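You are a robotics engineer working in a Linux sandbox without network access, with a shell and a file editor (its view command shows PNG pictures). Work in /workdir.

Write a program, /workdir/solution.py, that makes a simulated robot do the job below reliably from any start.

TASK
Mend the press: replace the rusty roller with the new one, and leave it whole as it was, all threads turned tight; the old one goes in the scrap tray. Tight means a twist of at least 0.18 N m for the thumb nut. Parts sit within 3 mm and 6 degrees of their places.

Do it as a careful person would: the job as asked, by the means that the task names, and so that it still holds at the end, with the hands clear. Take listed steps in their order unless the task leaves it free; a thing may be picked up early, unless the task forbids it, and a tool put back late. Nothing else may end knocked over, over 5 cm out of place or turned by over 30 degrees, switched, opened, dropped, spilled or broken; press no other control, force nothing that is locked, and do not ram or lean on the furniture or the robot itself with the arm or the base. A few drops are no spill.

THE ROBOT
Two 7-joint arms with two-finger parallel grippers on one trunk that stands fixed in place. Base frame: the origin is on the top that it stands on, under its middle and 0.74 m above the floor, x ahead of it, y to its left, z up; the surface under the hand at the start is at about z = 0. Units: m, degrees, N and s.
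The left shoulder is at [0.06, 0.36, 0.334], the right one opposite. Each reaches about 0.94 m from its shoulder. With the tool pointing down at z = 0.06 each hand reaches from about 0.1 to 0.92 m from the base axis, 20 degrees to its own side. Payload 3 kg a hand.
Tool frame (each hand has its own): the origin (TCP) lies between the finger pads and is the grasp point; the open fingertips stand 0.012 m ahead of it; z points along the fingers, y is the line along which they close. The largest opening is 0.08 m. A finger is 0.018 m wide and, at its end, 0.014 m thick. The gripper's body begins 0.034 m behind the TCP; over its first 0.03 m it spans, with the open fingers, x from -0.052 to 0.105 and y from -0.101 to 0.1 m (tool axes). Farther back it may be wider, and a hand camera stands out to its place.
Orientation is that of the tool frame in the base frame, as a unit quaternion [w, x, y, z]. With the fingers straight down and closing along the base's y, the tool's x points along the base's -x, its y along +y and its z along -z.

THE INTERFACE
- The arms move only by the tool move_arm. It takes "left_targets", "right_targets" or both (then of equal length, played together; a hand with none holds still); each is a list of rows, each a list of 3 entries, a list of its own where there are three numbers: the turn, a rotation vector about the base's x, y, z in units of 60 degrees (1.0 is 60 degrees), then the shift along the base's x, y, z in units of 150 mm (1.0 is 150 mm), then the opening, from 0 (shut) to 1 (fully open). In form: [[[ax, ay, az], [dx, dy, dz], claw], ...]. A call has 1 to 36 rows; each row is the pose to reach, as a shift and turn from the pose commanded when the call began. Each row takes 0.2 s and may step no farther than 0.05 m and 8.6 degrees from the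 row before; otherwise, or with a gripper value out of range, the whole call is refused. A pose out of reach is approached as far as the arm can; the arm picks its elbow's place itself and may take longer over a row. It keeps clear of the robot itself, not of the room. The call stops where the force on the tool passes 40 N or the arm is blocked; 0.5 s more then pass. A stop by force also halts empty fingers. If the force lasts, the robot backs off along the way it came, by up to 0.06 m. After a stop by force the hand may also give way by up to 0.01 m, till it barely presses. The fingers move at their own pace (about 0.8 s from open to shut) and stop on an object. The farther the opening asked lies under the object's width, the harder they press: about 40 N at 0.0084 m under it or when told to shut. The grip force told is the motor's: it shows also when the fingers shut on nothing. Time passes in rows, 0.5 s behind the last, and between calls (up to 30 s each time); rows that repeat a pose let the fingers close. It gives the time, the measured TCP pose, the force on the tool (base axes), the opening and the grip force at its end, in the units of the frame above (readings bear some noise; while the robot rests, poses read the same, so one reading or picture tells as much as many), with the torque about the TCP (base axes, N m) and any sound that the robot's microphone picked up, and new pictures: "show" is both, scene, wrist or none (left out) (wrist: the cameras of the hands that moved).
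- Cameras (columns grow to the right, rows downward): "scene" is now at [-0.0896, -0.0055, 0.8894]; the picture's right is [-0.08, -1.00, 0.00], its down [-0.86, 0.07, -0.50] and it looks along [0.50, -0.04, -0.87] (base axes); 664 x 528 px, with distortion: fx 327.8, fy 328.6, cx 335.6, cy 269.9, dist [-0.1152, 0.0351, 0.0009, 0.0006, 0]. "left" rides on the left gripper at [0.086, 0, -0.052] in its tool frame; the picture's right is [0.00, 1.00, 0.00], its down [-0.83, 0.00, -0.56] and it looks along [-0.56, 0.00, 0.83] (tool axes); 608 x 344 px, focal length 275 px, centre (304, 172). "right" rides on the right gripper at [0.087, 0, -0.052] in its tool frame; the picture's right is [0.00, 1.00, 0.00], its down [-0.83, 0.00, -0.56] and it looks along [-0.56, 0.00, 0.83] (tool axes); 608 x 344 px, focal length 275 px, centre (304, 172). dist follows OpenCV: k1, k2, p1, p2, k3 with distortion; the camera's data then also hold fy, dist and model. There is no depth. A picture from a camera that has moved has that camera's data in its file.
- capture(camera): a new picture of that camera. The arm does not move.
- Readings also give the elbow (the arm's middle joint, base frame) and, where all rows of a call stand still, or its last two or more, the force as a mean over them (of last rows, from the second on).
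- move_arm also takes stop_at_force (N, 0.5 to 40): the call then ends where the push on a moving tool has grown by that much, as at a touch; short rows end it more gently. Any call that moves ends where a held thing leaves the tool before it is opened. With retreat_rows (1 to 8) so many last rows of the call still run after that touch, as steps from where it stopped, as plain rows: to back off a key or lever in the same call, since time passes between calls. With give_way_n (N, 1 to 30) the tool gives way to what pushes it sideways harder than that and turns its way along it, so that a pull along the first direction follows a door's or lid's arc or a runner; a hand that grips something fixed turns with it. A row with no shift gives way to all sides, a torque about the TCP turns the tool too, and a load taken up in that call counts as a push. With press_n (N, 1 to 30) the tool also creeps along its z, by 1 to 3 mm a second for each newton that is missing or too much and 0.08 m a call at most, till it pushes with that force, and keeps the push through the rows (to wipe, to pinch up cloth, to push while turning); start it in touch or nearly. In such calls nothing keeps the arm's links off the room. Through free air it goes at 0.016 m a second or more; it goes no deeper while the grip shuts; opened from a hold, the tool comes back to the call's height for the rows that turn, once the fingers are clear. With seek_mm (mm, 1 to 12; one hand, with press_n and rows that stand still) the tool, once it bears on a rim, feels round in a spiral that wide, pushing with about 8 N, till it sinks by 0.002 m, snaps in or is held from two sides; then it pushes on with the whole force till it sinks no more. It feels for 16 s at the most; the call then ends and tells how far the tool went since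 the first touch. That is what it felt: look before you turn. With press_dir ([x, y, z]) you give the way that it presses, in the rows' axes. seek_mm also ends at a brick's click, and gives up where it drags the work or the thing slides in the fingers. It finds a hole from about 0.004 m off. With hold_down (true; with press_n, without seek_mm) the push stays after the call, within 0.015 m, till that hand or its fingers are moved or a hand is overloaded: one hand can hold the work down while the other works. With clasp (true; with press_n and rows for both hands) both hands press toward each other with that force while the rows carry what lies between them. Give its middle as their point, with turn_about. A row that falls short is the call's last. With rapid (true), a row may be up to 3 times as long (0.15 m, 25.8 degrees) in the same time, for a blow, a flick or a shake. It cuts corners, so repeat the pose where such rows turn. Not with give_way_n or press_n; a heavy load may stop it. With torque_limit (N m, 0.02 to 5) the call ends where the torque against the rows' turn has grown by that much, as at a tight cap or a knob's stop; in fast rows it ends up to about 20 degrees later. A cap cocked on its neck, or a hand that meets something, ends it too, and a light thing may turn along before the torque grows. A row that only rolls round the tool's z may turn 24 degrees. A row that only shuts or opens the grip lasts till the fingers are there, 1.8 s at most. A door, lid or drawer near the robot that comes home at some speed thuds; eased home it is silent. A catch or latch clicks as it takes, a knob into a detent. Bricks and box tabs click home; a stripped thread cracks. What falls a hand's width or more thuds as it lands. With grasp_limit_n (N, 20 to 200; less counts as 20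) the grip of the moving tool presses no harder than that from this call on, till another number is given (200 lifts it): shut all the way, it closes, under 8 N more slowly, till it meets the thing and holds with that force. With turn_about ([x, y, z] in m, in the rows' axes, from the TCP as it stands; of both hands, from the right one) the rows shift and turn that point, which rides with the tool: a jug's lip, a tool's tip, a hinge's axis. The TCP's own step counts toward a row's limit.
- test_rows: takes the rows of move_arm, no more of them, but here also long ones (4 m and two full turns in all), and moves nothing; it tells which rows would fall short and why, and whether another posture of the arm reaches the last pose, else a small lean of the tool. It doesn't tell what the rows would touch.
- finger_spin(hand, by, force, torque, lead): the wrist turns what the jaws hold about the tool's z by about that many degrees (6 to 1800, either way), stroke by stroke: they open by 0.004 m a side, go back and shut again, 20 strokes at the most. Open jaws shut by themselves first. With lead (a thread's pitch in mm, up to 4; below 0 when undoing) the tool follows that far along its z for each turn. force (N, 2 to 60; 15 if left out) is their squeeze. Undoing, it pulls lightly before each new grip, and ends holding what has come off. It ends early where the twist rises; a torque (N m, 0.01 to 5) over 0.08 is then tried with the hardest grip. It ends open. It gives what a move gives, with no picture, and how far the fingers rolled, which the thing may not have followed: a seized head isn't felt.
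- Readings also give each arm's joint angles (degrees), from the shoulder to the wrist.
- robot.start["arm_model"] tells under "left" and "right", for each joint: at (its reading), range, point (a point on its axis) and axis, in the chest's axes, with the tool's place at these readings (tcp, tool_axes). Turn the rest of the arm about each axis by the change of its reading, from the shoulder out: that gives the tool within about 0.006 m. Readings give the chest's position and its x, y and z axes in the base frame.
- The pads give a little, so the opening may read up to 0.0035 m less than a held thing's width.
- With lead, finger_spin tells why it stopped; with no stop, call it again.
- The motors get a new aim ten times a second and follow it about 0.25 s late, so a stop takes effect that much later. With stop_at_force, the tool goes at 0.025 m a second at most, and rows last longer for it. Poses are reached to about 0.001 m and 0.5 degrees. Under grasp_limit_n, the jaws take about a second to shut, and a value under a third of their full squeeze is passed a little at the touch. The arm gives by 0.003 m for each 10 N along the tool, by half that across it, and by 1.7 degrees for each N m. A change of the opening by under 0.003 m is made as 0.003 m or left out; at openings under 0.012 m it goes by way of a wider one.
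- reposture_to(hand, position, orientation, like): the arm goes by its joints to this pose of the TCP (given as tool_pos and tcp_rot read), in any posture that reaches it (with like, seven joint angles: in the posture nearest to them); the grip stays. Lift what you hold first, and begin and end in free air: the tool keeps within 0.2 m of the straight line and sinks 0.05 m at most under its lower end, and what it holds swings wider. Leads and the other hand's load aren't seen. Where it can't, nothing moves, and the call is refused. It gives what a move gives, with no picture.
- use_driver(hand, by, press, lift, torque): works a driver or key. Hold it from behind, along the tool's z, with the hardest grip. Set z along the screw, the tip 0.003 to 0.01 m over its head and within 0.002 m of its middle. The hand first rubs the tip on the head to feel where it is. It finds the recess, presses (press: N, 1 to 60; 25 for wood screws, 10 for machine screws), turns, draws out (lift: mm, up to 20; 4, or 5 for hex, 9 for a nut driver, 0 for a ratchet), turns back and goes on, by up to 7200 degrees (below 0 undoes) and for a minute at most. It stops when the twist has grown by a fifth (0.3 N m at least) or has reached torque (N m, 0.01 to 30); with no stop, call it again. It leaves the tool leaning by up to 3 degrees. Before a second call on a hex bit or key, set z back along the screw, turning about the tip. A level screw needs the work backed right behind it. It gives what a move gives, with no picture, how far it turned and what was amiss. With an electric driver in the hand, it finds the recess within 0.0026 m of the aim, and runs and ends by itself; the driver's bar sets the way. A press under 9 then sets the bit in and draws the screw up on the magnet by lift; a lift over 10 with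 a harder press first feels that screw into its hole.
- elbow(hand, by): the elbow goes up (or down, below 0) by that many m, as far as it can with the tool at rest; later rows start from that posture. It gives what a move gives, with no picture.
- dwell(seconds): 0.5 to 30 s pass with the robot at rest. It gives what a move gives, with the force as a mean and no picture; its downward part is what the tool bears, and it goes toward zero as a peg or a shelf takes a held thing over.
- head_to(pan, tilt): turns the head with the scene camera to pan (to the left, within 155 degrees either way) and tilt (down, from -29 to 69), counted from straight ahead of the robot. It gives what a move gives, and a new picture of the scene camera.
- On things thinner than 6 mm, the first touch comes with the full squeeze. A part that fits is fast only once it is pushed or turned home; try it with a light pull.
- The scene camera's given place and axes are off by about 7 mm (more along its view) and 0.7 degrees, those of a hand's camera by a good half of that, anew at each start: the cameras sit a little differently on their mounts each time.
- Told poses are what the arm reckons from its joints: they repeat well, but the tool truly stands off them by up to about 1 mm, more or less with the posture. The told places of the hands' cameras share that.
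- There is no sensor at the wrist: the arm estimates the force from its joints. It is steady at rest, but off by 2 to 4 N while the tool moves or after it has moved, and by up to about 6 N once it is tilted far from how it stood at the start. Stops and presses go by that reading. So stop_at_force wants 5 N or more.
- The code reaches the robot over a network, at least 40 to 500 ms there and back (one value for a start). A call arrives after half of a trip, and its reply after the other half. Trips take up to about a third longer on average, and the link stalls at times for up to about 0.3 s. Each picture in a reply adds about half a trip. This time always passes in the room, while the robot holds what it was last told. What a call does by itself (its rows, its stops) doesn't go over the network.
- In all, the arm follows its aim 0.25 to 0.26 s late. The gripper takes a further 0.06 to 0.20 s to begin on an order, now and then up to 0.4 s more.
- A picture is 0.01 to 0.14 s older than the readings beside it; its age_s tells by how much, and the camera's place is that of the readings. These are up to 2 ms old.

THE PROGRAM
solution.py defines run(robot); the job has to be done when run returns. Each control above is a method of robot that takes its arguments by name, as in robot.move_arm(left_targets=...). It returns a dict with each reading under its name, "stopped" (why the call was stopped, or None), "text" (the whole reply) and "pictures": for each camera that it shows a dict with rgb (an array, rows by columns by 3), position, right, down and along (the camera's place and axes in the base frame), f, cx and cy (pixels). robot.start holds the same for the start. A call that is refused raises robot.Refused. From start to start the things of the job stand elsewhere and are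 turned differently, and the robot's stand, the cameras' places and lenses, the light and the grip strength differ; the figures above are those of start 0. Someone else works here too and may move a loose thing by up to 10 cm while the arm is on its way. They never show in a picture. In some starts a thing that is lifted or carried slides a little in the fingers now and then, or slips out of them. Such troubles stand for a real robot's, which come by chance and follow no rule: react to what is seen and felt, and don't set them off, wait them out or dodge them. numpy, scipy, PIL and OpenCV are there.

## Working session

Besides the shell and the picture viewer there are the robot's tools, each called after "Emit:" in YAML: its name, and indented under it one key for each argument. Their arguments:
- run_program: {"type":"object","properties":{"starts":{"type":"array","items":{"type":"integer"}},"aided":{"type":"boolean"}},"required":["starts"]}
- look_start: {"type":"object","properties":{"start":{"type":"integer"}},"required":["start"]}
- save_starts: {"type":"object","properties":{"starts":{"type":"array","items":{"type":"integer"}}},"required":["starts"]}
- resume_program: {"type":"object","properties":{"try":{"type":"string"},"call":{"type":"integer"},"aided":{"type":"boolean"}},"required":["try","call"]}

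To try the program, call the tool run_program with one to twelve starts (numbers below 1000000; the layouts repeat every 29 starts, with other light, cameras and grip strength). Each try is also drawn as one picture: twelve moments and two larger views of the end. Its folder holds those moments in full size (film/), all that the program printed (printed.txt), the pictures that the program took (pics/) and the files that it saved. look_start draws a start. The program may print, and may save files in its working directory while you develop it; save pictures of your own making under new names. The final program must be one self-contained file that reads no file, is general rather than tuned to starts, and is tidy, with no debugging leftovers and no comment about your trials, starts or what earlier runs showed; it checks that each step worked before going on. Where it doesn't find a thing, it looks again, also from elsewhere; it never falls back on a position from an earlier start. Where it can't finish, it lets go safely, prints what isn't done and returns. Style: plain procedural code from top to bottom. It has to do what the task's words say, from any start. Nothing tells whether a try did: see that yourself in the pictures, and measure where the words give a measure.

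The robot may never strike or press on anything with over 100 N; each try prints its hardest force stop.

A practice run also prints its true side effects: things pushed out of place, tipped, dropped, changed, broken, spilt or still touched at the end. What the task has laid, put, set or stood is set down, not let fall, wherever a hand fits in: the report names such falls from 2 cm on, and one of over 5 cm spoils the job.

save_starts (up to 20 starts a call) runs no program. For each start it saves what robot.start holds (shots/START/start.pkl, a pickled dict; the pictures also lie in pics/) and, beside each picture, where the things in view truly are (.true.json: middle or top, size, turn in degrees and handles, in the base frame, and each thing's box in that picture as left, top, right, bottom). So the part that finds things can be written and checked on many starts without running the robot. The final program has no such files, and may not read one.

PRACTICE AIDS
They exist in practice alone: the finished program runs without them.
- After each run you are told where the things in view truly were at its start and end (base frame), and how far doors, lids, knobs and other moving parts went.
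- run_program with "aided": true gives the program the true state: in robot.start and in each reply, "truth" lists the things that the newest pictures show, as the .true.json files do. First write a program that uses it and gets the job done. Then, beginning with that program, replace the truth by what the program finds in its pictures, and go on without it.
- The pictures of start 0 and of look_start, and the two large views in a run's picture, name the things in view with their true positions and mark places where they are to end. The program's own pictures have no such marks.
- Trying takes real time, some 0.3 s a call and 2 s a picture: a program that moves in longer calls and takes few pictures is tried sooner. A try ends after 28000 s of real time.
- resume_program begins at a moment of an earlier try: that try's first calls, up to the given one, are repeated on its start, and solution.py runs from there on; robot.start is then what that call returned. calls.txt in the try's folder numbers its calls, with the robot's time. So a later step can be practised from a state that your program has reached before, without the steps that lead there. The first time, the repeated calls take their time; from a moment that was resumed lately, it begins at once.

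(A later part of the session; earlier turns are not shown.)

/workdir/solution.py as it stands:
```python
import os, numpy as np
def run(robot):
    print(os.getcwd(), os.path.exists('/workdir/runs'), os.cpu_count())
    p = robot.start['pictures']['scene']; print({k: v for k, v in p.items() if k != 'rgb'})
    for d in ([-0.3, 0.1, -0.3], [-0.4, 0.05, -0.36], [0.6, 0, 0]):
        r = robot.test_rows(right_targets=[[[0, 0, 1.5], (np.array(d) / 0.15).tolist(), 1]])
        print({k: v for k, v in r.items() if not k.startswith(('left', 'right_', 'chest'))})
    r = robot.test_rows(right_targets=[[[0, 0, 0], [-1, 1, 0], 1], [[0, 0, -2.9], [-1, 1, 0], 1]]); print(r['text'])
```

```bash
cd /workdir; cut -c1-330 runs/005_start0/printed.txt | head -50; echo ....; cut -c1-330 runs/006_start0/printed.txt | sed -n '8,50p'; echo ....; cut -c1-250 runs/013_start0/log.txt | tail -60; cat dev/t7.py | head -50
```

```text
goto         t=38.8 r p=[0.3349, -0.0604, 0.1898] ypr=[90.0, 0.2, -0.1] F=[1.3, -0.3, -1.5] T=[0.06, 0.19, 0.02] gap=0.0395 gf=0.0 stop=None j=[34.9, -10.2, 13.1, 154.0, 3.6, 36.1, -45.1]
goto         t=41.1 r p=[0.335, -0.0601, 0.1531] ypr=[90.0, -0.2, -0.1] F=[0.3, -0.4, 0.4] T=[0.02, 0.07, 0.09] gap=0.0395 gf=0.0 stop=None j=[34.4, -4.3, 13.4, 155.0, 2.3, 28.9, -44.2]
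spin         t=105.2 r p=[0.3353, -0.0599, 0.1547] ypr=[89.8, -0.6, 0.5] F=[-0.8, -1.1, -1.2] T=[0.22, 0.01, 0.13] gap=0.0412 gf=0.0 stop=None j=[29.7, -4.6, 18.2, 154.9, 4.6, 29.4, -46.0]
       ['fingers rolled: -720.0', 'strokes: 6']
   T {'name': 'thumb nut', 'centre': [0.335, -0.06, 0.149], 'size': [0.027, 0.027, 0.016], 'yaw': -90.0, 'tilt': 0, 'foot_top_z': [0.141, 0.157]}
spin         t=171.3 r p=[0.3352, -0.0599, 0.1567] ypr=[90.2, -0.6, 0.7] F=[0.9, 0.3, -0.2] T=[-0.05, 0.07, 0.03] gap=0.0414 gf=0.0 stop=None j=[28.0, -4.9, 20.0, 154.7, 5.2, 30.1, -46.8]
       ['fingers rolled: -720.0', 'strokes: 6']
   T {'name': 'thumb nut', 'centre': [0.335, -0.06, 0.151], 'size': [0.027, 0.027, 0.016], 'yaw': -90.0, 'tilt': 0, 'foot_top_z': [0.143, 0.159]}
spin         t=234.6 r p=[0.335, -0.0599, 0.1631] ypr=[90.5, -0.5, 1.3] F=[1.4, 0.3, -0.5] T=[-0.03, 0.29, 0.01] gap=0.0263 gf=26.8 stop=it has come off its thread and is still held j=[28.5, -5.9, 19.4, 154.3, 6.2, 31.9, -47.9]
       ['fingers rolled: -720.0', 'strokes: 6', 'stopped: it has come off its thread and is still held']
   T {'name': 'thumb nut', 'centre': [0.335, -0.06, 0.158], 'size': [0.027, 0.027, 0.016], 'yaw': -90.0, 'tilt': 0, 'foot_top_z': [0.15, 0.167]}
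....
goto         t=243.9 r p=[0.3352, 0.2001, 0.0239] ypr=[89.8, -0.4, 0.6] F=[0.5, -0.9, -0.9] T=[0.05, 0.3, 0.07] gap=0.0263 gf=38.4 stop=stopped in row 6 (right hand): the force on the tool changed by as much as was asked; the commanded pose now lies on the row's line, as far along as the tool got j=[44.9, 43.1, 18.8, 107.8, -22.
       ["stopped in row 6 (right hand): the force on the tool changed by as much as was asked; the commanded pose now lies on the row's line, as far along as the tool got"]
grip         t=245.3 r p=[0.335, 0.1992, 0.0242] ypr=[89.8, 0.0, 0.3] F=[1.3, -0.6, 1.0] T=[-0.04, 0.34, 0.05] gap=0.0403 gf=0.1 stop=None j=[45.2, 42.9, 18.5, 107.7, -22.8, 33.1, -11.5]
goto         t=247.1 r p=[0.3343, 0.2, 0.2302] ypr=[90.0, -0.1, -0.2] F=[-0.3, -1.2, -1.7] T=[0.11, 0.09, 0.0] gap=0.0403 gf=0.0 stop=None j=[38.8, 21.2, 27.3, 108.4, -12.2, 53.1, -18.1]
   T {'name': 'thumb nut', 'centre': [0.375, 0.06, 0.147], 'size': [0.027, 0.027, 0.016], 'yaw': -90.0, 'tilt': 0, 'foot_top_z': [0.139, 0.155]}
   T {'name': 'thumb nut', 'centre': [0.335, 0.199, 0.017], 'size': [0.027, 0.027, 0.016], 'yaw': -90.0, 'tilt': 0, 'foot_top_z': [0.009, 0.025]}
goto         t=248.9 r p=[0.3757, 0.0598, 0.2292] ypr=[90.0, -0.1, -0.1] F=[0.8, 0.5, -0.5] T=[-0.09, 0.19, 0.08] gap=0.0403 gf=0.0 stop=None j=[27.3, 4.3, 26.0, 130.2, -2.7, 45.8, -35.0]
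goto         t=252.8 r p=[0.3749, 0.0602, 0.1534] ypr=[90.0, 0.0, -0.2] F=[-0.5, -0.1, -0.3] T=[0.01, 0.0, 0.08] gap=0.0403 gf=0.0 stop=None j=[28.5, 13.4, 24.2, 132.3, -9.6, 35.8, -30.1]
spin         t=317.9 r p=[0.3752, 0.0603, 0.1554] ypr=[-79.7, -0.5, 0.4] F=[0.4, -0.7, -0.8] T=[0.06, 0.13, -0.04] gap=0.0414 gf=0.1 stop=None j=[-6.4, 23.8, 59.1, 130.7, -32.6, 41.4, -204.3]
       ['fingers rolled: -910.0', 'strokes: 6']
real 110.28313159942627
   T {'name': 'thumb nut', 'centre': [0.375, 0.06, 0.15], 'size': [0.027, 0.027, 0.016], 'yaw': 100.0, 'tilt': 0, 'foot_top_z': [0.142, 0.158]}
   T {'name': 'thumb nut', 'centre': [0.335, 0.199, 0.017], 'size': [0.027, 0.027, 0.016], 'yaw': -90.0, 'tilt': 0, 'foot_top_z': [0.009, 0.025]}
spin         t=391.8 r p=[0.3748, 0.0602, 0.1579] ypr=[-79.5, -0.5, 1.0] F=[0.7, -0.4, -0.9] T=[0.01, 0.21, 0.04] gap=0.0414 gf=0.1 stop=None j=[-8.6, 24.7, 61.5, 130.8, -34.9, 42.0, -202.7]
       ['fingers rolled: -900.0', 'strokes: 6']
real 89.11281704902649
   T {'name': 'thumb nut', 'centre': [0.374, 0.06, 0.152], 'size': [0.027, 0.027, 0.016], 'yaw': -81.0, 'tilt': 0, 'foot_top_z': [0.144, 0.16]}
   T {'name': 'thumb nut', 'centre': [0.334, 0.199, 0.017], 'size': [0.027, 0.027, 0.016], 'yaw': -90.0, 'tilt': 0, 'foot_top_z': [0.009, 0.025]}
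spin         t=422.9 r p=[0.3746, 0.0601, 0.1633] ypr=[-79.6, -0.7, 0.6] F=[0.7, -1.0, -1.3] T=[0.0, 0.21, 0.08] gap=0.0266 gf=17.9 stop=it has come off its thread and is still held j=[-11.8, 26.4, 65.1, 130.2, -36.8, 44.3, -201.4]
       ['fingers rolled: -360.0', 'strokes: 3', 'stopped: it has come off its thread and is still held']
real 41.51292562484741
   T {'name': 'thumb nut', 'centre': [0.374, 0.06, 0.158], 'size': [0.027, 0.027, 0.016], 'yaw': -82.0, 'tilt': 0, 'foot_top_z': [0.15, 0.166]}
   T {'name': 'thumb nut', 'centre': [0.334, 0.199, 0.017], 'size': [0.027, 0.027, 0.016], 'yaw': -90.0, 'tilt': 0, 'foot_top_z': [0.009, 0.025]}
....
grip   t=575.3 p=[335.0, 199.0, 22.9] ypr=[90.3, -0.2, 0.3] F=[1.0, -1.6, 0.8] gap=0.0263 
--- offset thumb nut (0, 0)
at     t=581.7 p=[375.3, 58.7, 174.5] ypr=[89.8, 0.0, 0.2] F=[-0.3, 0.2, 0.0] gap=0.0263 
DOWN   t=583.2 p=[375.4, 58.8, 166.3] ypr=[89.8, -0.1, 0.1] F=[-0.2, 0.2, 0.8] gap=0.0263 stopped in row 5 (right hand): the force on the tool changed by as much as was asked; the commanded pose now lies on the row's line, as far along as the tool go
   IN [-0.2  0.4  6.3] [0.375, 0.059, 0.16] -91.0 0
SEEK   t=594.9 p=[374.4, 60.5, 159.5] ypr=[90.2, 0.2, 0.2] F=[-0.1, -1.3, 1.5] gap=0.026 stopped in row 3 (right hand): it sank and bears again, or is held from two sides; the commanded pose is now the measured one
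       ['the right tool went since the first touch: [-0.0006, 0.0004, 0.0]']
   IN [-0.5  0.4  6.5] [0.374, 0.061, 0.153] -90.0 0
--- offset thumb nut (1.5, 0)
at     t=597.1 p=[377.0, 58.9, 174.1] ypr=[89.7, -0.3, 0.2] F=[-0.2, -1.0, -1.1] gap=0.026 
DOWN   t=598.6 p=[376.9, 60.0, 166.6] ypr=[89.7, -0.3, -0.3] F=[0.6, -0.5, -0.2] gap=0.026 stopped in row 4 (right hand): the force on the tool changed by as much as was asked; the commanded pose now lies on the row's line, as far along as the tool g
   IN [ 0.  -0.1  5.6] [0.377, 0.06, 0.161] -91.0 1
SEEK   t=603.4 p=[373.9, 60.4, 159.5] ypr=[89.8, -0.1, -0.2] F=[0.8, 0.5, 0.1] gap=0.026 stopped in row 3 (right hand): it sank and bears again, or is held from two sides; the commanded pose is now the measured one
       ['the right tool went since the first touch: [-0.003, 0.0006, -0.0069]']
   IN [ 0.4 -0.1  6.5] [0.374, 0.06, 0.153] -91.0 0
up     t=604.6 p=[374.0, 60.4, 174.3] ypr=[89.8, -0.1, -0.2] F=[-0.4, 0.5, -0.8] gap=0.026 
--- offset thumb nut (0, -2.5)
at     t=606.6 p=[375.2, 56.5, 174.2] ypr=[90.3, -0.1, 0.2] F=[-0.3, -0.7, -0.4] gap=0.026 
DOWN   t=608.1 p=[375.3, 56.3, 166.4] ypr=[90.3, -0.1, 0.2] F=[0.5, -0.9, 0.1] gap=0.026 stopped in row 5 (right hand): the force on the tool changed by as much as was asked; the commanded pose now lies on the row's line, as far along as the tool got
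   IN [-0.7  0.3  6.4] [0.375, 0.057, 0.16] -90.0 1
SEEK   t=613.2 p=[373.6, 60.4, 159.4] ypr=[90.0, 0.2, -0.2] F=[0.0, -1.3, 0.2] gap=0.026 stopped in row 3 (right hand): it sank and bears again, or is held from two sides; the commanded pose is now the measured one
       ['the right tool went since the first touch: [-0.0017, 0.004, -0.007]']
   IN [-0.6  0.6  6.4] [0.373, 0.061, 0.153] -90.0 0
up     t=614.4 p=[373.7, 60.4, 174.3] ypr=[90.0, 0.2, -0.2] F=[0.1, 0.0, -0.1] gap=0.026 
--- offset thumb nut (-2, 2)
at     t=616.5 p=[373.5, 61.3, 174.1] ypr=[90.0, -0.2, -0.1] F=[0.4, -0.5, 0.0] gap=0.026 
DOWN   t=618.4 p=[372.8, 60.8, 159.5] ypr=[89.9, -0.2, -0.1] F=[-0.8, -1.5, 0.3] gap=0.026 stopped in row 7 (right hand): the force on the tool changed by as much as was asked; the commanded pose now lies on the row's line, as far along as the tool g
   IN [-0.2 -0.2  6.5] [0.373, 0.061, 0.153] -91.0 0
up     t=619.6 p=[373.4, 60.4, 174.0] ypr=[90.0, -0.2, -0.1] F=[-0.8, -1.0, 1.0] gap=0.026 
--- offset thumb nut (0, 0)
at     t=621.6 p=[375.0, 59.0, 174.2] ypr=[90.0, -0.2, -0.1] F=[0.6, 0.7, -0.4] gap=0.026 
DOWN   t=623.1 p=[375.3, 59.4, 166.5] ypr=[90.0, -0.2, -0.1] F=[-0.5, -0.9, 1.5] gap=0.026 stopped in row 5 (right hand): the force on the tool changed by as much as was asked; the commanded pose now lies on the row's line, as far along as the tool g
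   IN [-0.6  0.3  5.5] [0.375, 0.06, 0.161] -90.0 1
SEEK   t=627.8 p=[372.5, 61.4, 159.5] ypr=[90.1, 0.0, 0.0] F=[0.8, 0.0, 1.0] gap=0.026 stopped in row 3 (right hand): it sank and bears again, or is held from two sides; the commanded pose is now the measured one
       ['the right tool went since the first touch: [-0.003, 0.0018, -0.0069]']
   IN [0.4 0.5 6.5] [0.372, 0.061, 0.153] -90.0 0
spin   t=694.3 p=[372.3, 61.1, 154.7] ypr=[-60.4, -0.8, 0.0] F=[0.8, -1.1, -0.9] gap=0.0414 
       ['fingers rolled: 1050.0', 'strokes: 7']
[-50.7, -50.5, 101.4, 127.6, 60.6, 59.1, 74.6]
   IN [ 0.1 -0.3  3.7] [0.372, 0.061, 0.151] -60.0 0
spin   t=758.6 p=[372.2, 61.0, 151.8] ypr=[-81.2, -0.9, -0.3] F=[0.7, -0.6, 0.8] gap=0.0414 
       ['fingers rolled: 920.0', 'strokes: 6']
[-51.3, -51.3, 101.6, 127.1, 61.1, 60.2, 95.1]
   IN [ 0.1 -0.2  3.8] [0.372, 0.061, 0.148] 100.0 0
spin   t=804.6 p=[372.3, 61.0, 150.5] ypr=[69.8, 0.8, 0.0] F=[0.7, 0.0, 0.3] gap=0.0409 the twist at the wrist rose to the torque asked for
       ['fingers rolled: 183.0', 'strokes: 5']
[-76.1, -19.8, 130.4, 131.2, 23.8, 39.0, -32.9]
   IN [0.1 0.3 3.5] [0.372, 0.061, 0.147] -90.0 0
grip   t=806.0 p=[372.4, 61.0, 150.5] ypr=[69.8, 0.8, 0.0] F=[0.6, 0.0, 0.4] gap=0.0409 
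   T {'name': 'top plate', 'centre': [0.465, -0.2, 0.022], 'size': [0.144, 0.064, 0.026], 'yaw': -90.0, 'tilt': 0, 'foot_top_z': [0.009, 0.035]}
   T {'name': 'thumb nut', 'centre': [0.334, 0.28, 0.017], 'size': [0.027, 0.027, 0.016], 'yaw': 88.0, 'tilt': 0, 'foot_top_z': [0.009, 0.025]}
   T {'name': 'thumb nut', 'centre': [0.372, 0.061, 0.147], 'size': [0.027, 0.027, 0.016], 'yaw': -90.0, 'tilt': 0, 'foot_top_z': [0.139, 0.155]}
from off import *
M = pickle.load(open('mounts.pkl', 'rb'))
HAND = np.array([1.5 * MM, 0.5 * MM, 3 * MM, 0.5 * DEG, 3 * DEG, 0.5 * DEG]); out = []
for s in range(1, 7):
    line = []
    for n, th, name in [('Apre0', job.cover, 'top cover'), ('Cpre0', job.new, 'new roller'), ('A2', job.cover, 'top cover'), ('B3', job.cover, 'top cover'), ('C1', job.new, 'new roller'), ('C2', job.new, 'new roller'), ('C3', job.new, 'new roller')]:
        v = load('010_start%d/%s' % (s, n)); job.mounts[v.hand], P = M[s, v.hand]; reset(); job.press.pose = P; seat(job.plate, *job.nuts)
        c = tr(v, name); off = P[:3, 3] - np.r_[np.round((P[:2, 3] - [.005, 0]) / .05) * .05 + [.005, 0], .009]
        if c is None: continue
        c = c + off - th.middle * Z
        if 'pre' in n:
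            th.pose = pose(c + [.002, -.002, 0]); q = settle([v], th, FLAT)
            line.append('%s %.2f %s' % (n, q, np.round((th.pose[:3, 3] - c) * 1000, 1)[:2]))
        else:
            if norm(c - v.tool[:3, 3]) > .07: continue
            nominal = v.tool @ pose(Z * (th.grip + .0007), X * np.pi) @ pose(turn=Z * np.pi / 2)
            th.pose = nominal; q = settle([v], th, HAND, v.tool[:3, :3])
            e = between(nominal, th.pose)
            line.append('%s %.2f %s p%.1f' % (n, q, np.round((th.pose[:3, 3] - c) @ v.tool[:3, :3] * 1000, 1), e[1] @ v.tool[:3, 1] / DEG))
        if n in ('C2', 'B3'): out.append(draw(v, [th], 1))
    print(s, ' | '.join(line))
sheet(out)
```

```bash
cd /workdir; cat dev/t3.py; echo ----; cat dev/t4.py; echo ----; cat dev/t6.py; ls runs/010_start1; sed -n '/^def run/,$p' runs/010_start1/solution.py
```

```text
from off import *
job.mounts['right'] = pose(np.array([-4.08, 3.95, -4.94]) * MM, X * -0.27 * DEG)
V = [load('008_start0/j%d' % i) for i in range(5)] + [load('009_start0/k%d' % i) for i in (7, 8, 10, 11)]
truth = [dict(name=n, centre=c, yaw=y) for n, c, y in [('new roller', [.305, -.24, .025], -90), ('bearing block', [.334, .238, .02], 0), ('bearing block', [.554, -.15, .011], -90), ('top plate', [.465, -.2, .022], -90), ('top cover', [.254, .241, .034], -90), ('thumb nut', [.334, .28, .017], 0), ('thumb nut', [.334, .199, .017], 0), ('rusty roller', [.44, .231, .029], -90), ('scrap tray', [.44, .23, .023], -90), ('die press frame', [.355, 0, .081], -90)]]
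for v in V:
    out = []
    for th in job.things[1:]:
        from_truth(truth, (0.0005, -0.0008, -0.0003)); T = th.pose
        q0 = agreement([v], th); t = time.time()
        q = search([v], th, lying(th, T[:3, 3] + [0.03, -0.04, 0], 0.2, 20000, 1 if th.round == 1 else 6), FLAT * [1, 1, 1, 1, 1, 2] + [0, 0, 2 * MM, 0, 0, 0])
        e = norm(apply(th.pose, th.middle) - apply(T, th.middle)) * 1000
        out.append('%s %.2f>%.2f e%.0f%s' % (th.name.split()[-1][:3], q0, q, e, '' if th.pose[2, 2] > .9 else 'F'))
    print(v.name[-3:], '%.1fs' % (time.time() - t), ' | '.join(out))
----
from off import *
job.mounts['right'] = pose(np.array([-4.08, 3.95, -4.94]) * MM, X * -0.27 * DEG)
truth = [dict(name=n, centre=c, yaw=y) for n, c, y in [('new roller', [.305, -.24, .025], -90), ('bearing block', [.334, .238, .02], 0), ('bearing block', [.554, -.15, .011], -90), ('top plate', [.465, -.2, .022], -90), ('top cover', [.254, .241, .034], -90), ('thumb nut', [.334, .28, .017], 0), ('thumb nut', [.334, .199, .017], 0), ('rusty roller', [.44, .231, .029], -90), ('scrap tray', [.44, .23, .023], -90), ('die press frame', [.355, 0, .081], -90)]]
out = []
def show(n, th, sc):
    v = load(n); from_truth(truth, (0.0005, -0.0008, -0.0003)); fit([v], [th], FLAT); print(n, th.name, fmt(th.pose), round(agreement([v], th), 2))
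    a = draw(v, [th], sc); v.image = v.rgb; e = find_edges(v, th, 3); uv = e.pixels; p = np.maximum(uv.min(0) - 15, 0).astype(int); q = (uv.max(0) + 15).astype(int)
    out.append(a)
    if sc > 3: out.append(cv2.resize(v.rgb[p[1]:q[1], p[0]:q[0]], None, fx=sc, fy=sc, interpolation=cv2.INTER_CUBIC))
show('009_start0/k5', job.blocks[1], 4); show('009_start0/k6', job.blocks[1], 4); show('009_start0/k7', job.blocks[1], 4); show('009_start0/k9', job.blocks[0], 4)
show('009_start0/k9', job.tray, 2); show('009_start0/k10', job.tray, 2); show('009_start0/k8', job.new, 2); show('009_start0/k10', job.new, 3); show('008_start0/j4', job.new, 3)
sheet(out)
----
from off import *
M = pickle.load(open('mounts.pkl', 'rb'))
def hsv(c): 
    h = cv2.cvtColor(np.float32([[c]]) / 255, cv2.COLOR_RGB2HSV)[0, 0]; return '%3.0f/%.2f/%.2f' % tuple(h)
rng = np.random.default_rng(0)
for s in range(1, 7):
    for n in 'r0 r3 r4 r5 l0 l1 l2 Cpre0 C2'.split():
        v = load('010_start%d/%s' % (s, n)); job.mounts[v.hand], P = M[s, v.hand]; reset(); job.press.pose = P; seat(job.plate, *job.nuts)
        if n == 'r0': seat(job.cover)
        c = P[:3, 3]; out = []
        def med(pts):
            ok = unhidden(v, pts, known())
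            if ok.sum() < 5: return '      -      '
            u = project(v, pts[ok])[0].round().astype(int); return hsv(np.median(v.image[u[:, 1], u[:, 0]], 0))
        out.append('mat ' + med(c + rng.uniform(-1, 1, (400, 3)) * [.14, .3, 0]))
        out.append('wood ' + med(c + [-.2, 0, -.009] + rng.uniform(-1, 1, (400, 3)) * [.03, .2, 0]))
        out.append('white ' + med(c + [0, 0, .131] + rng.uniform(-1, 1, (400, 3)) * [.03, .07, 0]))
        out.append('red ' + med(apply(job.nuts[0].pose, Z * .0165 + rng.uniform(-1, 1, (400, 3)) * [.009, .009, 0])))
        if n in ('r0', 'r3', 'r5', 'l0', 'l2', 'Cpre0'): print(s, n.ljust(5), ' '.join(out), 'mean %.2f' % (v.image.mean() / 255))
A0.pkl
A1.pkl
A2.pkl
A3.pkl
A4.pkl
A5.pkl
Apre0.pkl
B0.pkl
B1.pkl
B2.pkl
B3.pkl
B4.pkl
B5.pkl
Bpre0.pkl
C0.pkl
C1.pkl
C2.pkl
C3.pkl
C4.pkl
C5.pkl
Cpre0.pkl
D0.pkl
D1.pkl
D2.pkl
D3.pkl
D4.pkl
D5.pkl
Dpre0.pkl
Dpre1.pkl
Dpre2.pkl
calls.txt
film
film.png
l0.pkl
l1.pkl
l2.pkl
pics
printed.txt
r0.pkl
r1.pkl
r2.pkl
r3.pkl
r4.pkl
r5.pkl
solution.py
def run(robot):
    init(robot); S['truth'] = robot.start['truth']
    c = np.array(T('top cover')['centre']) * [1, 1, 0]
    h = 'right'
    goto('left', [0.35, 0.55, 0.40], down(0))
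    lookat(h, c + [0, 0, 0.15], 0.22, 0, name='r0')
    lookat(h, c + [0, 0, 0.15], 0.22, 180 - 1, name='r1')
    lookat(h, c + [0, 0, 0.15], 0.22, 90, name='r2')
    carry(h, 'top cover', 0.022, 90, c + [-0.08, 0.2, 0.056], 'A', 0.045)
    lookat(h, c + [0, 0, 0.14], 0.17, 0, name='r3')
    lookat(h, c + [0, 0, 0.14], 0.17, 179, name='r4')
    lookat(h, c + [0, 0, 0.14], 0.17, 90, name='r5')
    carry(h, 'top cover', 0.022, 90, c + [0.11, -0.2, 0.056], 'B', 0.045)
    goto(h, [0.35, -0.55, 0.40], down(0))
    h = 'left'
    lookat(h, c + [0, 0, 0.14], 0.17, 0, name='l0')
    lookat(h, c + [0, 0, 0.14], 0.17, -179, name='l1')
    lookat(h, c + [0, 0, 0.14], 0.17, -90, name='l2')
    carry(h, 'new roller', 0.003, -90, c + [0.085, 0.23, 0.032], 'C', 0.05)
    carry(h, 'new roller', 0.003, -90, c + [0.02, -0.24, 0.028], 'D', 0.05)
```

```bash
cd /workdir; sed -n '1,200p' runs/010_start1/solution.py | sed -n '/^def carry/,/^def run/p'; grep -h -i -E "slid|slip|moved|left the tool|IN " runs/010_start*/printed.txt runs/010_start*/log.txt 2>/dev/null | cut -c1-200 | head -120
```

```text
def carry(h, name, dz, yaw, dest, tag, w):
    snap(h); t = T(name)
    if t is None:
        snap('scene'); t = T(name)
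    for i in range(3):
        c = np.array(t['centre']); y = t['yaw'] % 180 - 90 + yaw
        goto(h, [pos(h)[0], pos(h)[1], 0.26])
        goto(h, [c[0], c[1], 0.26], down(y), claw=w / 0.08)
        goto(h, c + [0, 0, dz + 0.06], down(y), hold=1)
        inhand(h, name, tag + 'pre%d' % i); t = T(name) or t
        if np.linalg.norm(np.array(t['centre']) - c) < 0.003: break
        print('MOVED', name, c, t)
    goto(h, c + [0, 0, dz], down(y), hold=1, stop_at_force=8)
    grip(h, 0); inhand(h, name, tag + '0')
    goto(h, c + [0, 0, dz + 0.04], step=0.01); inhand(h, name, tag + '1')
    goto(h, [c[0], c[1], 0.24]); inhand(h, name, tag + '2')
    goto(h, [dest[0], dest[1], 0.24], down(yaw)); inhand(h, name, tag + '3')
    goto(h, [dest[0], dest[1], dest[2] + 0.02]); inhand(h, name, tag + '4')
    goto(h, [dest[0], dest[1], dest[2] - 0.01], stop_at_force=6, step=0.003)
    grip(h, w); goto(h, pos(h) + [0, 0, 0.07]); inhand(h, name, tag + '5')
    goto(h, [pos(h)[0], pos(h)[1], 0.26])
def run(robot):
   IN Apre0 t=18.9 [-0.4  0.6 81.6] [0.305, -0.05, 0.156] -90.0 0 0.045
   IN A0 t=23.9 [-0.1  0.6 22.3] [0.304, -0.05, 0.156] -90.0 0 0.0135
   IN A1 t=25.6 [ 0.5  0.4 21.9] [0.305, -0.051, 0.196] -90.0 0 0.0135
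   IN A2 t=27.5 [ 0.4  0.3 21.7] [0.306, -0.05, 0.218] -90.0 0 0.0135
   IN A3 t=30.3 [-0.1  0.4 21.9] [0.223, 0.15, 0.219] -90.0 0 0.0135
   IN A4 t=32.1 [ 0.1  0.3 22.1] [0.225, 0.15, 0.054] -90.0 0 0.0135
goto         t=35.0 r p=[0.2254, 0.1513, 0.0559] ypr=[90.2, 0.0, 0.0] F=[1.8, -0.6, 0.2] T=[-0.03, 0.18, -0.05] gap=0.0135 gf=43.7 stop=stopped in row 10 (right hand): the force on the tool changed by
       ["stopped in row 10 (right hand): the force on the tool changed by as much as was asked; the commanded pose now lies on the row's line, as far along as the tool got"]
   IN A5 t=37.9 [ 0.4  0.2 92.1] [0.225, 0.15, 0.034] -90.0 0 0.0445
   IN Bpre0 t=57.6 [-0.8  0.3 82. ] [0.225, 0.15, 0.034] -90.0 0 0.0445
   IN B0 t=62.7 [ 0.4  0.4 22.3] [0.225, 0.15, 0.034] -90.0 0 0.0135
   IN B1 t=64.4 [ 0.1  0.2 22.5] [0.225, 0.15, 0.073] -90.0 0 0.0135
   IN B2 t=66.0 [ 0.6  0.5 22.3] [0.224, 0.149, 0.218] -90.0 0 0.0135
   IN B3 t=69.4 [-0.1  0.  22. ] [0.415, -0.25, 0.218] -90.0 0 0.0135
   IN B4 t=71.3 [ 0.5 -0.2 23.2] [0.416, -0.25, 0.053] -90.0 0 0.0135
goto         t=74.1 r p=[0.4151, -0.2498, 0.0562] ypr=[89.8, -0.0, -0.2] F=[0.4, -1.5, 2.7] T=[-0.25, -0.05, -0.05] gap=0.0135 gf=43.5 stop=stopped in row 10 (right hand): the force on the tool change
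       ["stopped in row 10 (right hand): the force on the tool changed by as much as was asked; the commanded pose now lies on the row's line, as far along as the tool got"]
   IN B5 t=76.8 [ 0.6  0.1 92. ] [0.415, -0.25, 0.034] -90.0 0 0.0445
   IN Cpre0 t=100.0 [-0.  -0.2 63.5] [0.255, -0.29, 0.025] -90.0 11 0.05
   IN C0 t=105.2 [-0.8  0.6  3. ] [0.255, -0.29, 0.025] -90.0 11 0.031
   IN C1 t=107.0 [-0.6 -0.   3.7] [0.255, -0.291, 0.064] -90.0 11 0.031
   IN C2 t=108.8 [-0.9 -0.   3.2] [0.255, -0.291, 0.237] -90.0 11 0.031
   IN C3 t=112.5 [-1.   0.3  3. ] [0.39, 0.179, 0.237] -90.0 11 0.031
   IN C4 t=114.3 [-0.9 -0.5  3. ] [0.39, 0.179, 0.049] -90.0 11 0.031
goto         t=117.2 l p=[0.3905, 0.1799, 0.0318] ypr=[-89.8, -0.2, -0.1] F=[-0.4, 0.8, -1.8] T=[-0.23, -0.24, -0.02] gap=0.031 gf=44.5 stop=stopped in row 10 (left hand): the force on the tool change
       ["stopped in row 10 (left hand): the force on the tool changed by as much as was asked; the commanded pose now lies on the row's line, as far along as the tool got"]
   IN C5 t=119.9 [-0.3  3.1  2.7] [0.392, 0.18, 0.097] -90.0 0 0.0467
   IN Dpre0 t=124.9 [-0.8  4.4  3.1] [0.399, 0.179, 0.318] -90.0 4 0.0467
MOVED new roller [0.395 0.18  0.258] {'name': 'new roller', 'centre': [0.399, 0.179, 0.318], 'size': [0.138, 0.032, 0.032], 'yaw': -90.0, 'tilt': 4, 'foot_top_z': [0.301, 0.335]}
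   IN Dpre1 t=128.7 [-0.4  3.4  2.7] [0.402, 0.179, 0.378] -90.0 1 0.0467
MOVED new roller [0.399 0.179 0.318] {'name': 'new roller', 'centre': [0.402, 0.179, 0.378], 'size': [0.138, 0.032, 0.032], 'yaw': -90.0, 'tilt': 1, 'foot_top_z': [0.361, 0.394]}
   IN Dpre2 t=133.0 [-1.4  5.3  2.6] [0.407, 0.178, 0.437] -90.0 6 0.0467
MOVED new roller [0.402 0.179 0.378] {'name': 'new roller', 'centre': [0.407, 0.178, 0.437], 'size': [0.138, 0.032, 0.032], 'yaw': -90.0, 'tilt': 6, 'foot_top_z': [0.42, 0.455]}
   IN D0 t=138.2 [  2.3 -20.1 354.3] [0.383, 0.181, 0.029] -90.0 161 0.0
   IN D1 t=139.9 [  2.1 -19.9 391.6] [0.383, 0.181, 0.029] -90.0 161 0.0
   IN D2 t=141.8 [  2.1 -19.6 210.6] [0.383, 0.181, 0.029] -90.0 161 0.0
   IN D3 t=145.0 [468.9  59.3 215.1] [0.383, 0.181, 0.029] -90.0 161 0.0
   IN D4 t=146.9 [471.6  58.9  20.5] [0.383, 0.181, 0.029] -90.0 161 0.0
goto         t=149.5 l p=[0.3251, -0.2897, 0.0279] ypr=[-89.9, 0.2, 0.0] F=[0.0, 0.8, 2.3] T=[-0.22, -0.08, 0.17] gap=0.0 gf=33.6 stop=stopped in row 9 (left hand): the force on the tool changed by as
       ["stopped in row 9 (left hand): the force on the tool changed by as much as was asked; the commanded pose now lies on the row's line, as far along as the tool got"]
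   IN D5 t=152.3 [469.9  58.8  69.8] [0.383, 0.181, 0.029] -90.0 161 0.0495
   IN Apre0 t=17.7 [ 0.1 -0.2 82. ] [0.355, -0.05, 0.156] -90.0 0 0.045
   IN A0 t=22.6 [ 0.3  0.7 22.3] [0.354, -0.05, 0.156] -90.0 0 0.0138
   IN A1 t=24.2 [ 0.5  0.2 22. ] [0.355, -0.051, 0.196] -90.0 0 0.0138
   IN A2 t=25.1 [ 0.1  0.4 21.8] [0.355, -0.05, 0.218] -90.0 0 0.0138
   IN A3 t=27.1 [ 0.8  0.2 22. ] [0.274, 0.15, 0.217] -90.0 0 0.0138
   IN A4 t=29.0 [ 0.6  0.5 22.2] [0.275, 0.149, 0.055] -90.0 0 0.0138
goto         t=31.6 r p=[0.2752, 0.1498, 0.0557] ypr=[90.0, -0.2, 0.1] F=[1.2, 0.3, -0.6] T=[-0.08, 0.04, -0.06] gap=0.0138 gf=30.8 stop=stopped in row 9 (right hand): the force on the tool changed by
       ["stopped in row 9 (right hand): the force on the tool changed by as much as was asked; the commanded pose now lies on the row's line, as far along as the tool got"]
   IN A5 t=34.2 [ 0.8  0.4 91.9] [0.275, 0.149, 0.034] -90.0 0 0.0447
   IN Bpre0 t=52.5 [-31.  -55.8  81.7] [0.331, 0.18, 0.034] -91.0 0 0.0447
MOVED top cover [0.275 0.149 0.034] {'name': 'top cover', 'centre': [0.331, 0.18, 0.034], 'size': [0.155, 0.075, 0.05], 'yaw': -91.0, 'tilt': 0, 'foot_top_z': [0.009, 0.059]}
   IN Bpre1 t=56.6 [-12.6 -20.2  82.6] [0.351, 0.192, 0.034] -92.0 0 0.0447
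MOVED top cover [0.331 0.18  0.034] {'name': 'top cover', 'centre': [0.351, 0.192, 0.034], 'size': [0.155, 0.075, 0.05], 'yaw': -92.0, 'tilt': 0, 'foot_top_z': [0.009, 0.059]}
   IN Bpre2 t=60.6 [ 0.1 -0.5 81.9] [0.351, 0.192, 0.034] -92.0 0 0.0447
   IN B0 t=65.5 [ 0.5  0.5 22.6] [0.351, 0.192, 0.034] -92.0 0 0.0138
   IN B1 t=67.1 [ 0.3  0.2 22.7] [0.351, 0.191, 0.073] -92.0 0 0.0138
   IN B2 t=68.6 [ 0.3  0.3 27. ] [0.35, 0.192, 0.213] -92.0 1 0.0138
   IN B3 t=72.5 [ 0.6  0.8 26. ] [0.465, -0.25, 0.214] -90.0 0 0.0135
   IN B4 t=75.0 [-0.1  0.8 25.8] [0.464, -0.25, 0.05] -90.0 0 0.0135
goto         t=77.2 r p=[0.4653, -0.2498, 0.0601] ypr=[89.7, -0.4, -0.2] F=[1.5, -0.1, 1.0] T=[-0.12, 0.05, -0.05] gap=0.0135 gf=30.9 stop=stopped in row 7 (right hand): the force on the tool changed 
       ["stopped in row 7 (right hand): the force on the tool changed by as much as was asked; the commanded pose now lies on the row's line, as far along as the tool got"]
   IN B5 t=79.8 [ 0.5  2.  96.4] [0.464, -0.25, 0.034] -90.0 0 0.0445
   IN Cpre0 t=102.2 [-0.2 -0.3 63.2] [0.305, -0.29, 0.025] -90.0 11 0.05
   IN C0 t=107.2 [ 0.2 -0.7  2.9] [0.305, -0.29, 0.025] -90.0 11 0.0312
   IN C1 t=108.9 [0.3 0.3 2.9] [0.305, -0.29, 0.065] -90.0 11 0.0312
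   IN C2 t=110.6 [ 0.2 -0.7  2.9] [0.304, -0.289, 0.237] -90.0 11 0.0312
   IN C3 t=114.0 [ 1.8 -0.6  3.5] [0.44, 0.182, 0.237] -90.0 11 0.0312
   IN C4 t=115.7 [ 1.6 -0.5  3.7] [0.439, 0.181, 0.048] -90.0 11 0.0312
goto         t=118.3 l p=[0.4403, 0.1789, 0.032] ypr=[-90.0, 0.0, -0.2] F=[0.0, -0.4, -3.0] T=[0.02, -0.16, -0.01] gap=0.0312 gf=30.7 stop=stopped in row 9 (left hand): the force on the tool changed b
       ["stopped in row 9 (left hand): the force on the tool changed by as much as was asked; the commanded pose now lies on the row's line, as far along as the tool got"]
   IN C5 t=120.7 [2.1 0.2 2.3] [0.439, 0.182, 0.097] -90.0 10 0.0465
   IN Dpre0 t=125.3 [ 2.6 -1.6  3.1] [0.436, 0.184, 0.318] -90.0 17 0.0465
MOVED new roller [0.438 0.181 0.258] {'name': 'new roller', 'centre': [0.436, 0.184, 0.318], 'size': [0.138, 0.032, 0.032], 'yaw': -90.0, 'tilt': 17, 'foot_top_z': [0.298, 0.339]}
   IN Dpre1 t=128.9 [ 2.3 -1.   3.5] [0.435, 0.186, 0.377] -90.0 15 0.0465
MOVED new roller [0.436 0.184 0.318] {'name': 'new roller', 'centre': [0.435, 0.186, 0.377], 'size': [0.138, 0.032, 0.032], 'yaw': -90.0, 'tilt': 15, 'foot_top_z': [0.357, 0.397]}
   IN Dpre2 t=133.0 [2.4 0.6 3.5] [0.435, 0.189, 0.436] -90.0 7 0.0465
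MOVED new roller [0.435 0.186 0.377] {'name': 'new roller', 'centre': [0.435, 0.189, 0.436], 'size': [0.138, 0.032, 0.032], 'yaw': -90.0, 'tilt': 7, 'foot_top_z': [0.418, 0.454]}
   IN D0 t=138.1 [  5.8   3.4 352.5] [0.436, 0.193, 0.029] -90.0 7 0.0
   IN D1 t=139.7 [  6.5   3.3 391.7] [0.436, 0.193, 0.029] -90.0 7 0.0
   IN D2 t=141.4 [  5.8   2.3 210.5] [0.436, 0.193, 0.029] -90.0 7 0.0
   IN D3 t=144.8 [483.5  57.9 210.9] [0.436, 0.193, 0.029] -90.0 7 0.0
   IN D4 t=146.5 [483.6  57.3  19.6] [0.436, 0.193, 0.029] -90.0 7 0.0
goto         t=149.2 l p=[0.3754, -0.2897, 0.0274] ypr=[-90.4, -0.2, 0.0] F=[0.0, 2.5, -0.2] T=[-0.19, -0.12, 0.11] gap=0.0 gf=21.3 stop=stopped in row 10 (left hand): the force on the tool changed by
       ["stopped in row 10 (left hand): the force on the tool changed by as much as was asked; the commanded pose now lies on the row's line, as far along as the tool got"]
   IN D5 t=152.2 [483.   57.4  66.8] [0.436, 0.193, 0.029] -90.0 7 0.05
   IN Apre0 t=19.3 [ 0.1 -0.8 82.3] [0.355, 0.05, 0.156] -90.0 0 0.045
   IN A0 t=25.1 [ 0.3  0.6 22.3] [0.354, 0.05, 0.156] -90.0 0 0.0137
   IN A1 t=27.1 [ 0.5  0.2 22.5] [0.355, 0.049, 0.195] -90.0 0 0.0137
   IN A2 t=28.5 [ 0.4  0.2 22.6] [0.355, 0.05, 0.218] -90.0 0 0.0137
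   IN A3 t=30.9 [-0.   0.5 21.8] [0.275, 0.25, 0.217] -90.0 0 0.0137
   IN A4 t=33.2 [ 0.7  0.2 21.8] [0.274, 0.249, 0.055] -90.0 0 0.0137
goto         t=36.5 r p=[0.2757, 0.2503, 0.0557] ypr=[90.0, 0.0, 0.0] F=[0.5, -0.7, 0.6] T=[0.07, 0.0, 0.06] gap=0.0137 gf=41.8 stop=stopped in row 10 (right hand): the force on the tool changed by as
       ["stopped in row 10 (right hand): the force on the tool changed by as much as was asked; the commanded pose now lies on the row's line, as far along as the tool got"]
   IN A5 t=39.5 [-0.3 -1.2 91.5] [0.276, 0.25, 0.034] -90.0 0 0.0446
   IN Bpre0 t=60.5 [ 0.2  0.4 81.4] [0.276, 0.25, 0.034] -90.0 0 0.0446
   IN B0 t=66.1 [-0.1  0.2 23. ] [0.276, 0.25, 0.034] -90.0 0 0.0137
   IN B1 t=68.1 [ 0.  -0.2 22.9] [0.276, 0.25, 0.073] -90.0 0 0.0137
   IN B2 t=70.1 [-0.8  0.  22.5] [0.276, 0.25, 0.217] -90.0 0 0.0137
   IN B3 t=73.8 [-0.1 -0.3 23.3] [0.465, -0.149, 0.217] -90.0 0 0.0137
   IN B4 t=76.0 [-0.4  0.6 22.8] [0.465, -0.15, 0.053] -90.0 0 0.0137
goto         t=79.0 r p=[0.4652, -0.1496, 0.0567] ypr=[90.0, -0.1, -0.1] F=[0.4, 0.8, 2.2] T=[-0.11, 0.03, 0.14] gap=0.0137 gf=41.7 stop=stopped in row 9 (right hand): the force on the tool changed by
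       ["stopped in row 9 (right hand): the force on the tool changed by as much as was asked; the commanded pose now lies on the row's line, as far along as the tool got"]
   IN B5 t=81.9 [-0.2 -0.  92.7] [0.465, -0.149, 0.034] -90.0 0 0.0446
   IN Cpre0 t=107.3 [ 0.3  0.7 63. ] [0.305, -0.19, 0.025] -90.0 11 0.0501
   IN C0 t=112.7 [-0.3  0.   3. ] [0.305, -0.19, 0.025] -90.0 11 0.0312
   IN C1 t=114.9 [0.1 0.3 3.2] [0.306, -0.19, 0.065] -90.0 11 0.0312
   IN C2 t=117.2 [-1.2  0.4  2.2] [0.305, -0.19, 0.237] -90.0 11 0.0312
   IN C3 t=121.2 [-0.3  0.1  3. ] [0.44, 0.279, 0.238] -90.0 11 0.0312
   IN C4 t=123.5 [-0.5  0.1  2.5] [0.44, 0.279, 0.049] -90.0 11 0.0312
goto         t=126.5 l p=[0.4406, 0.2799, 0.0319] ypr=[-90.1, -0.3, 0.0] F=[-2.4, -0.2, -3.4] T=[0.01, -0.19, 0.05] gap=0.0312 gf=42.2 stop=stopped in row 9 (left hand): the force on the tool changed 
       ["stopped in row 9 (left hand): the force on the tool changed by as much as was asked; the commanded pose now lies on the row's line, as far along as the tool got"]
   IN C5 t=129.3 [-0.6  4.4  3.3] [0.444, 0.279, 0.097] -90.0 4 0.0468
   IN Dpre0 t=135.2 [-0.4  5.3  2.9] [0.449, 0.279, 0.317] -90.0 7 0.0468
MOVED new roller [0.444 0.28  0.257] {'name': 'new roller', 'centre': [0.449, 0.279, 0.317], 'size': [0.138, 0.032, 0.032], 'yaw': -90.0, 'tilt': 7, 'foot_top_z': [0.299, 0.335]}
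   IN Dpre1 t=139.5 [-0.7  6.9  2.9] [0.455, 0.278, 0.377] -90.0 11 0.0468
MOVED new roller [0.449 0.279 0.317] {'name': 'new roller', 'centre': [0.455, 0.278, 0.377], 'size': [0.138, 0.032, 0.032], 'yaw': -90.0, 'tilt': 11, 'foot_top_z': [0.358, 0.396]}
   IN Dpre2 t=144.3 [-0.4  4.   3. ] [0.459, 0.277, 0.437] -90.0 2 0.0468
MOVED new roller [0.455 0.278 0.377] {'name': 'new roller', 'centre': [0.459, 0.277, 0.437], 'size': [0.138, 0.032, 0.032], 'yaw': -90.0, 'tilt': 2, 'foot_top_z': [0.42, 0.454]}
   IN D0 t=150.4 [  3.7 -12.3 352.1] [0.443, 0.28, 0.029] -93.0 158 0.0
```

View /workdir/runs/012_start0/film.png

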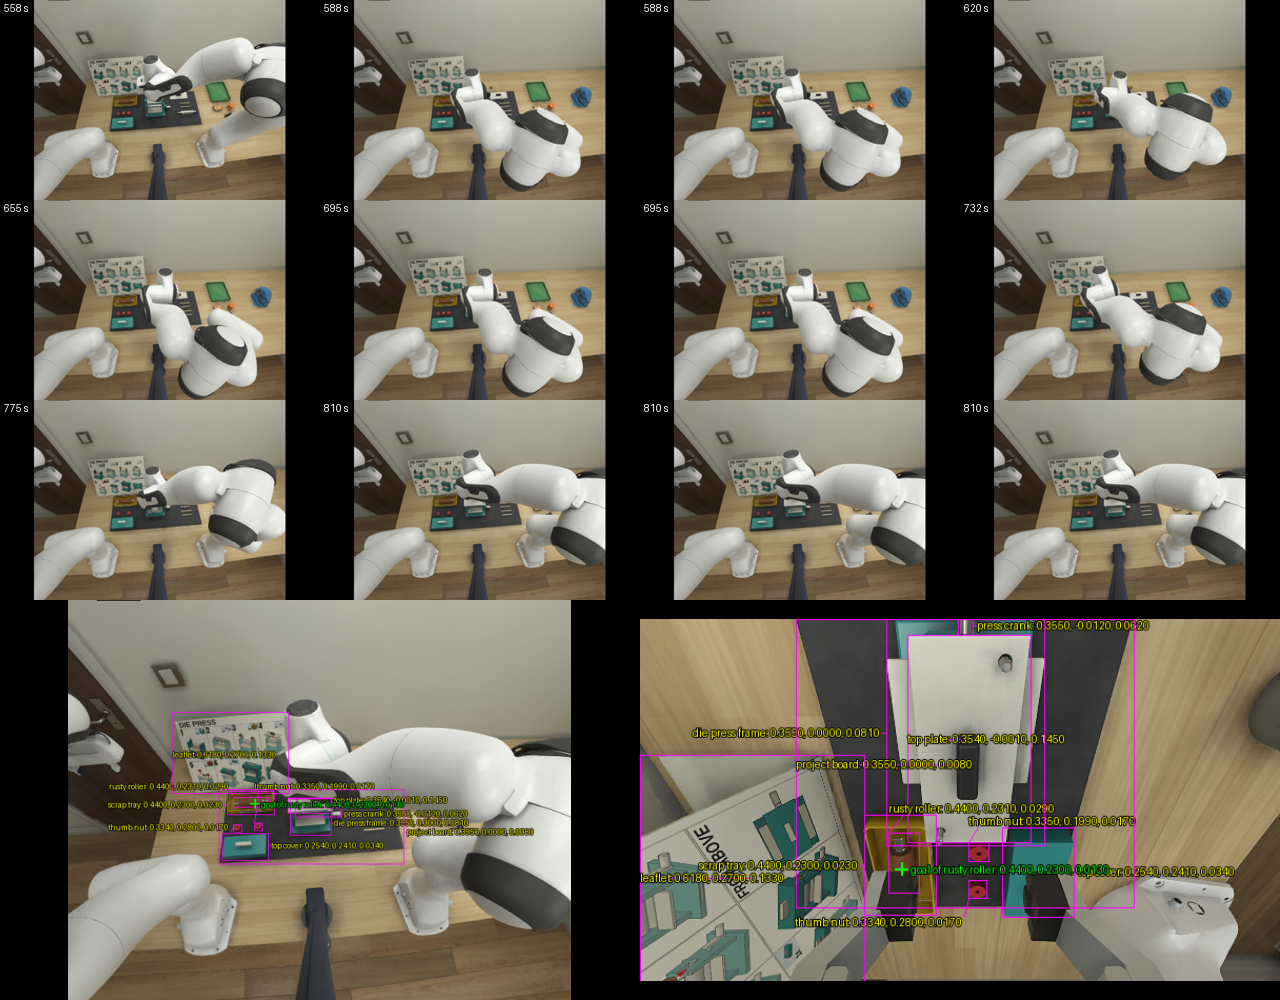

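```bash
cd /workdir; python3 -c "
from PIL import Image
import glob
W=Image.new('RGB',(5*340,4*220))
for i in range(20):
    f=sorted(glob.glob('shots/%d/pics/*scene.png'%i))[0]
    im=Image.open(f).crop((60,100,620,460)).resize((340,220)); W.paste(im,(i%5*340,i//5*220))
W.save('v/m.png')
"; ls runs/010_start1/pics | head; head -5 runs/010_start1/calls.txt | cut -c1-200; df -h /workdir | tail -1
```

```text
000_left.json
000_left.png
000_right.json
000_right.png
000_scene.json
000_scene.png
004_right.json
004_right.png
007_right.json
007_right.png
1 3.3 s move_arm
2 6.0 s move_arm
3 6.1 s capture
4 11.7 s move_arm
5 11.8 s capture
/dev/vda        252G  1.8G   80G   3% /
```

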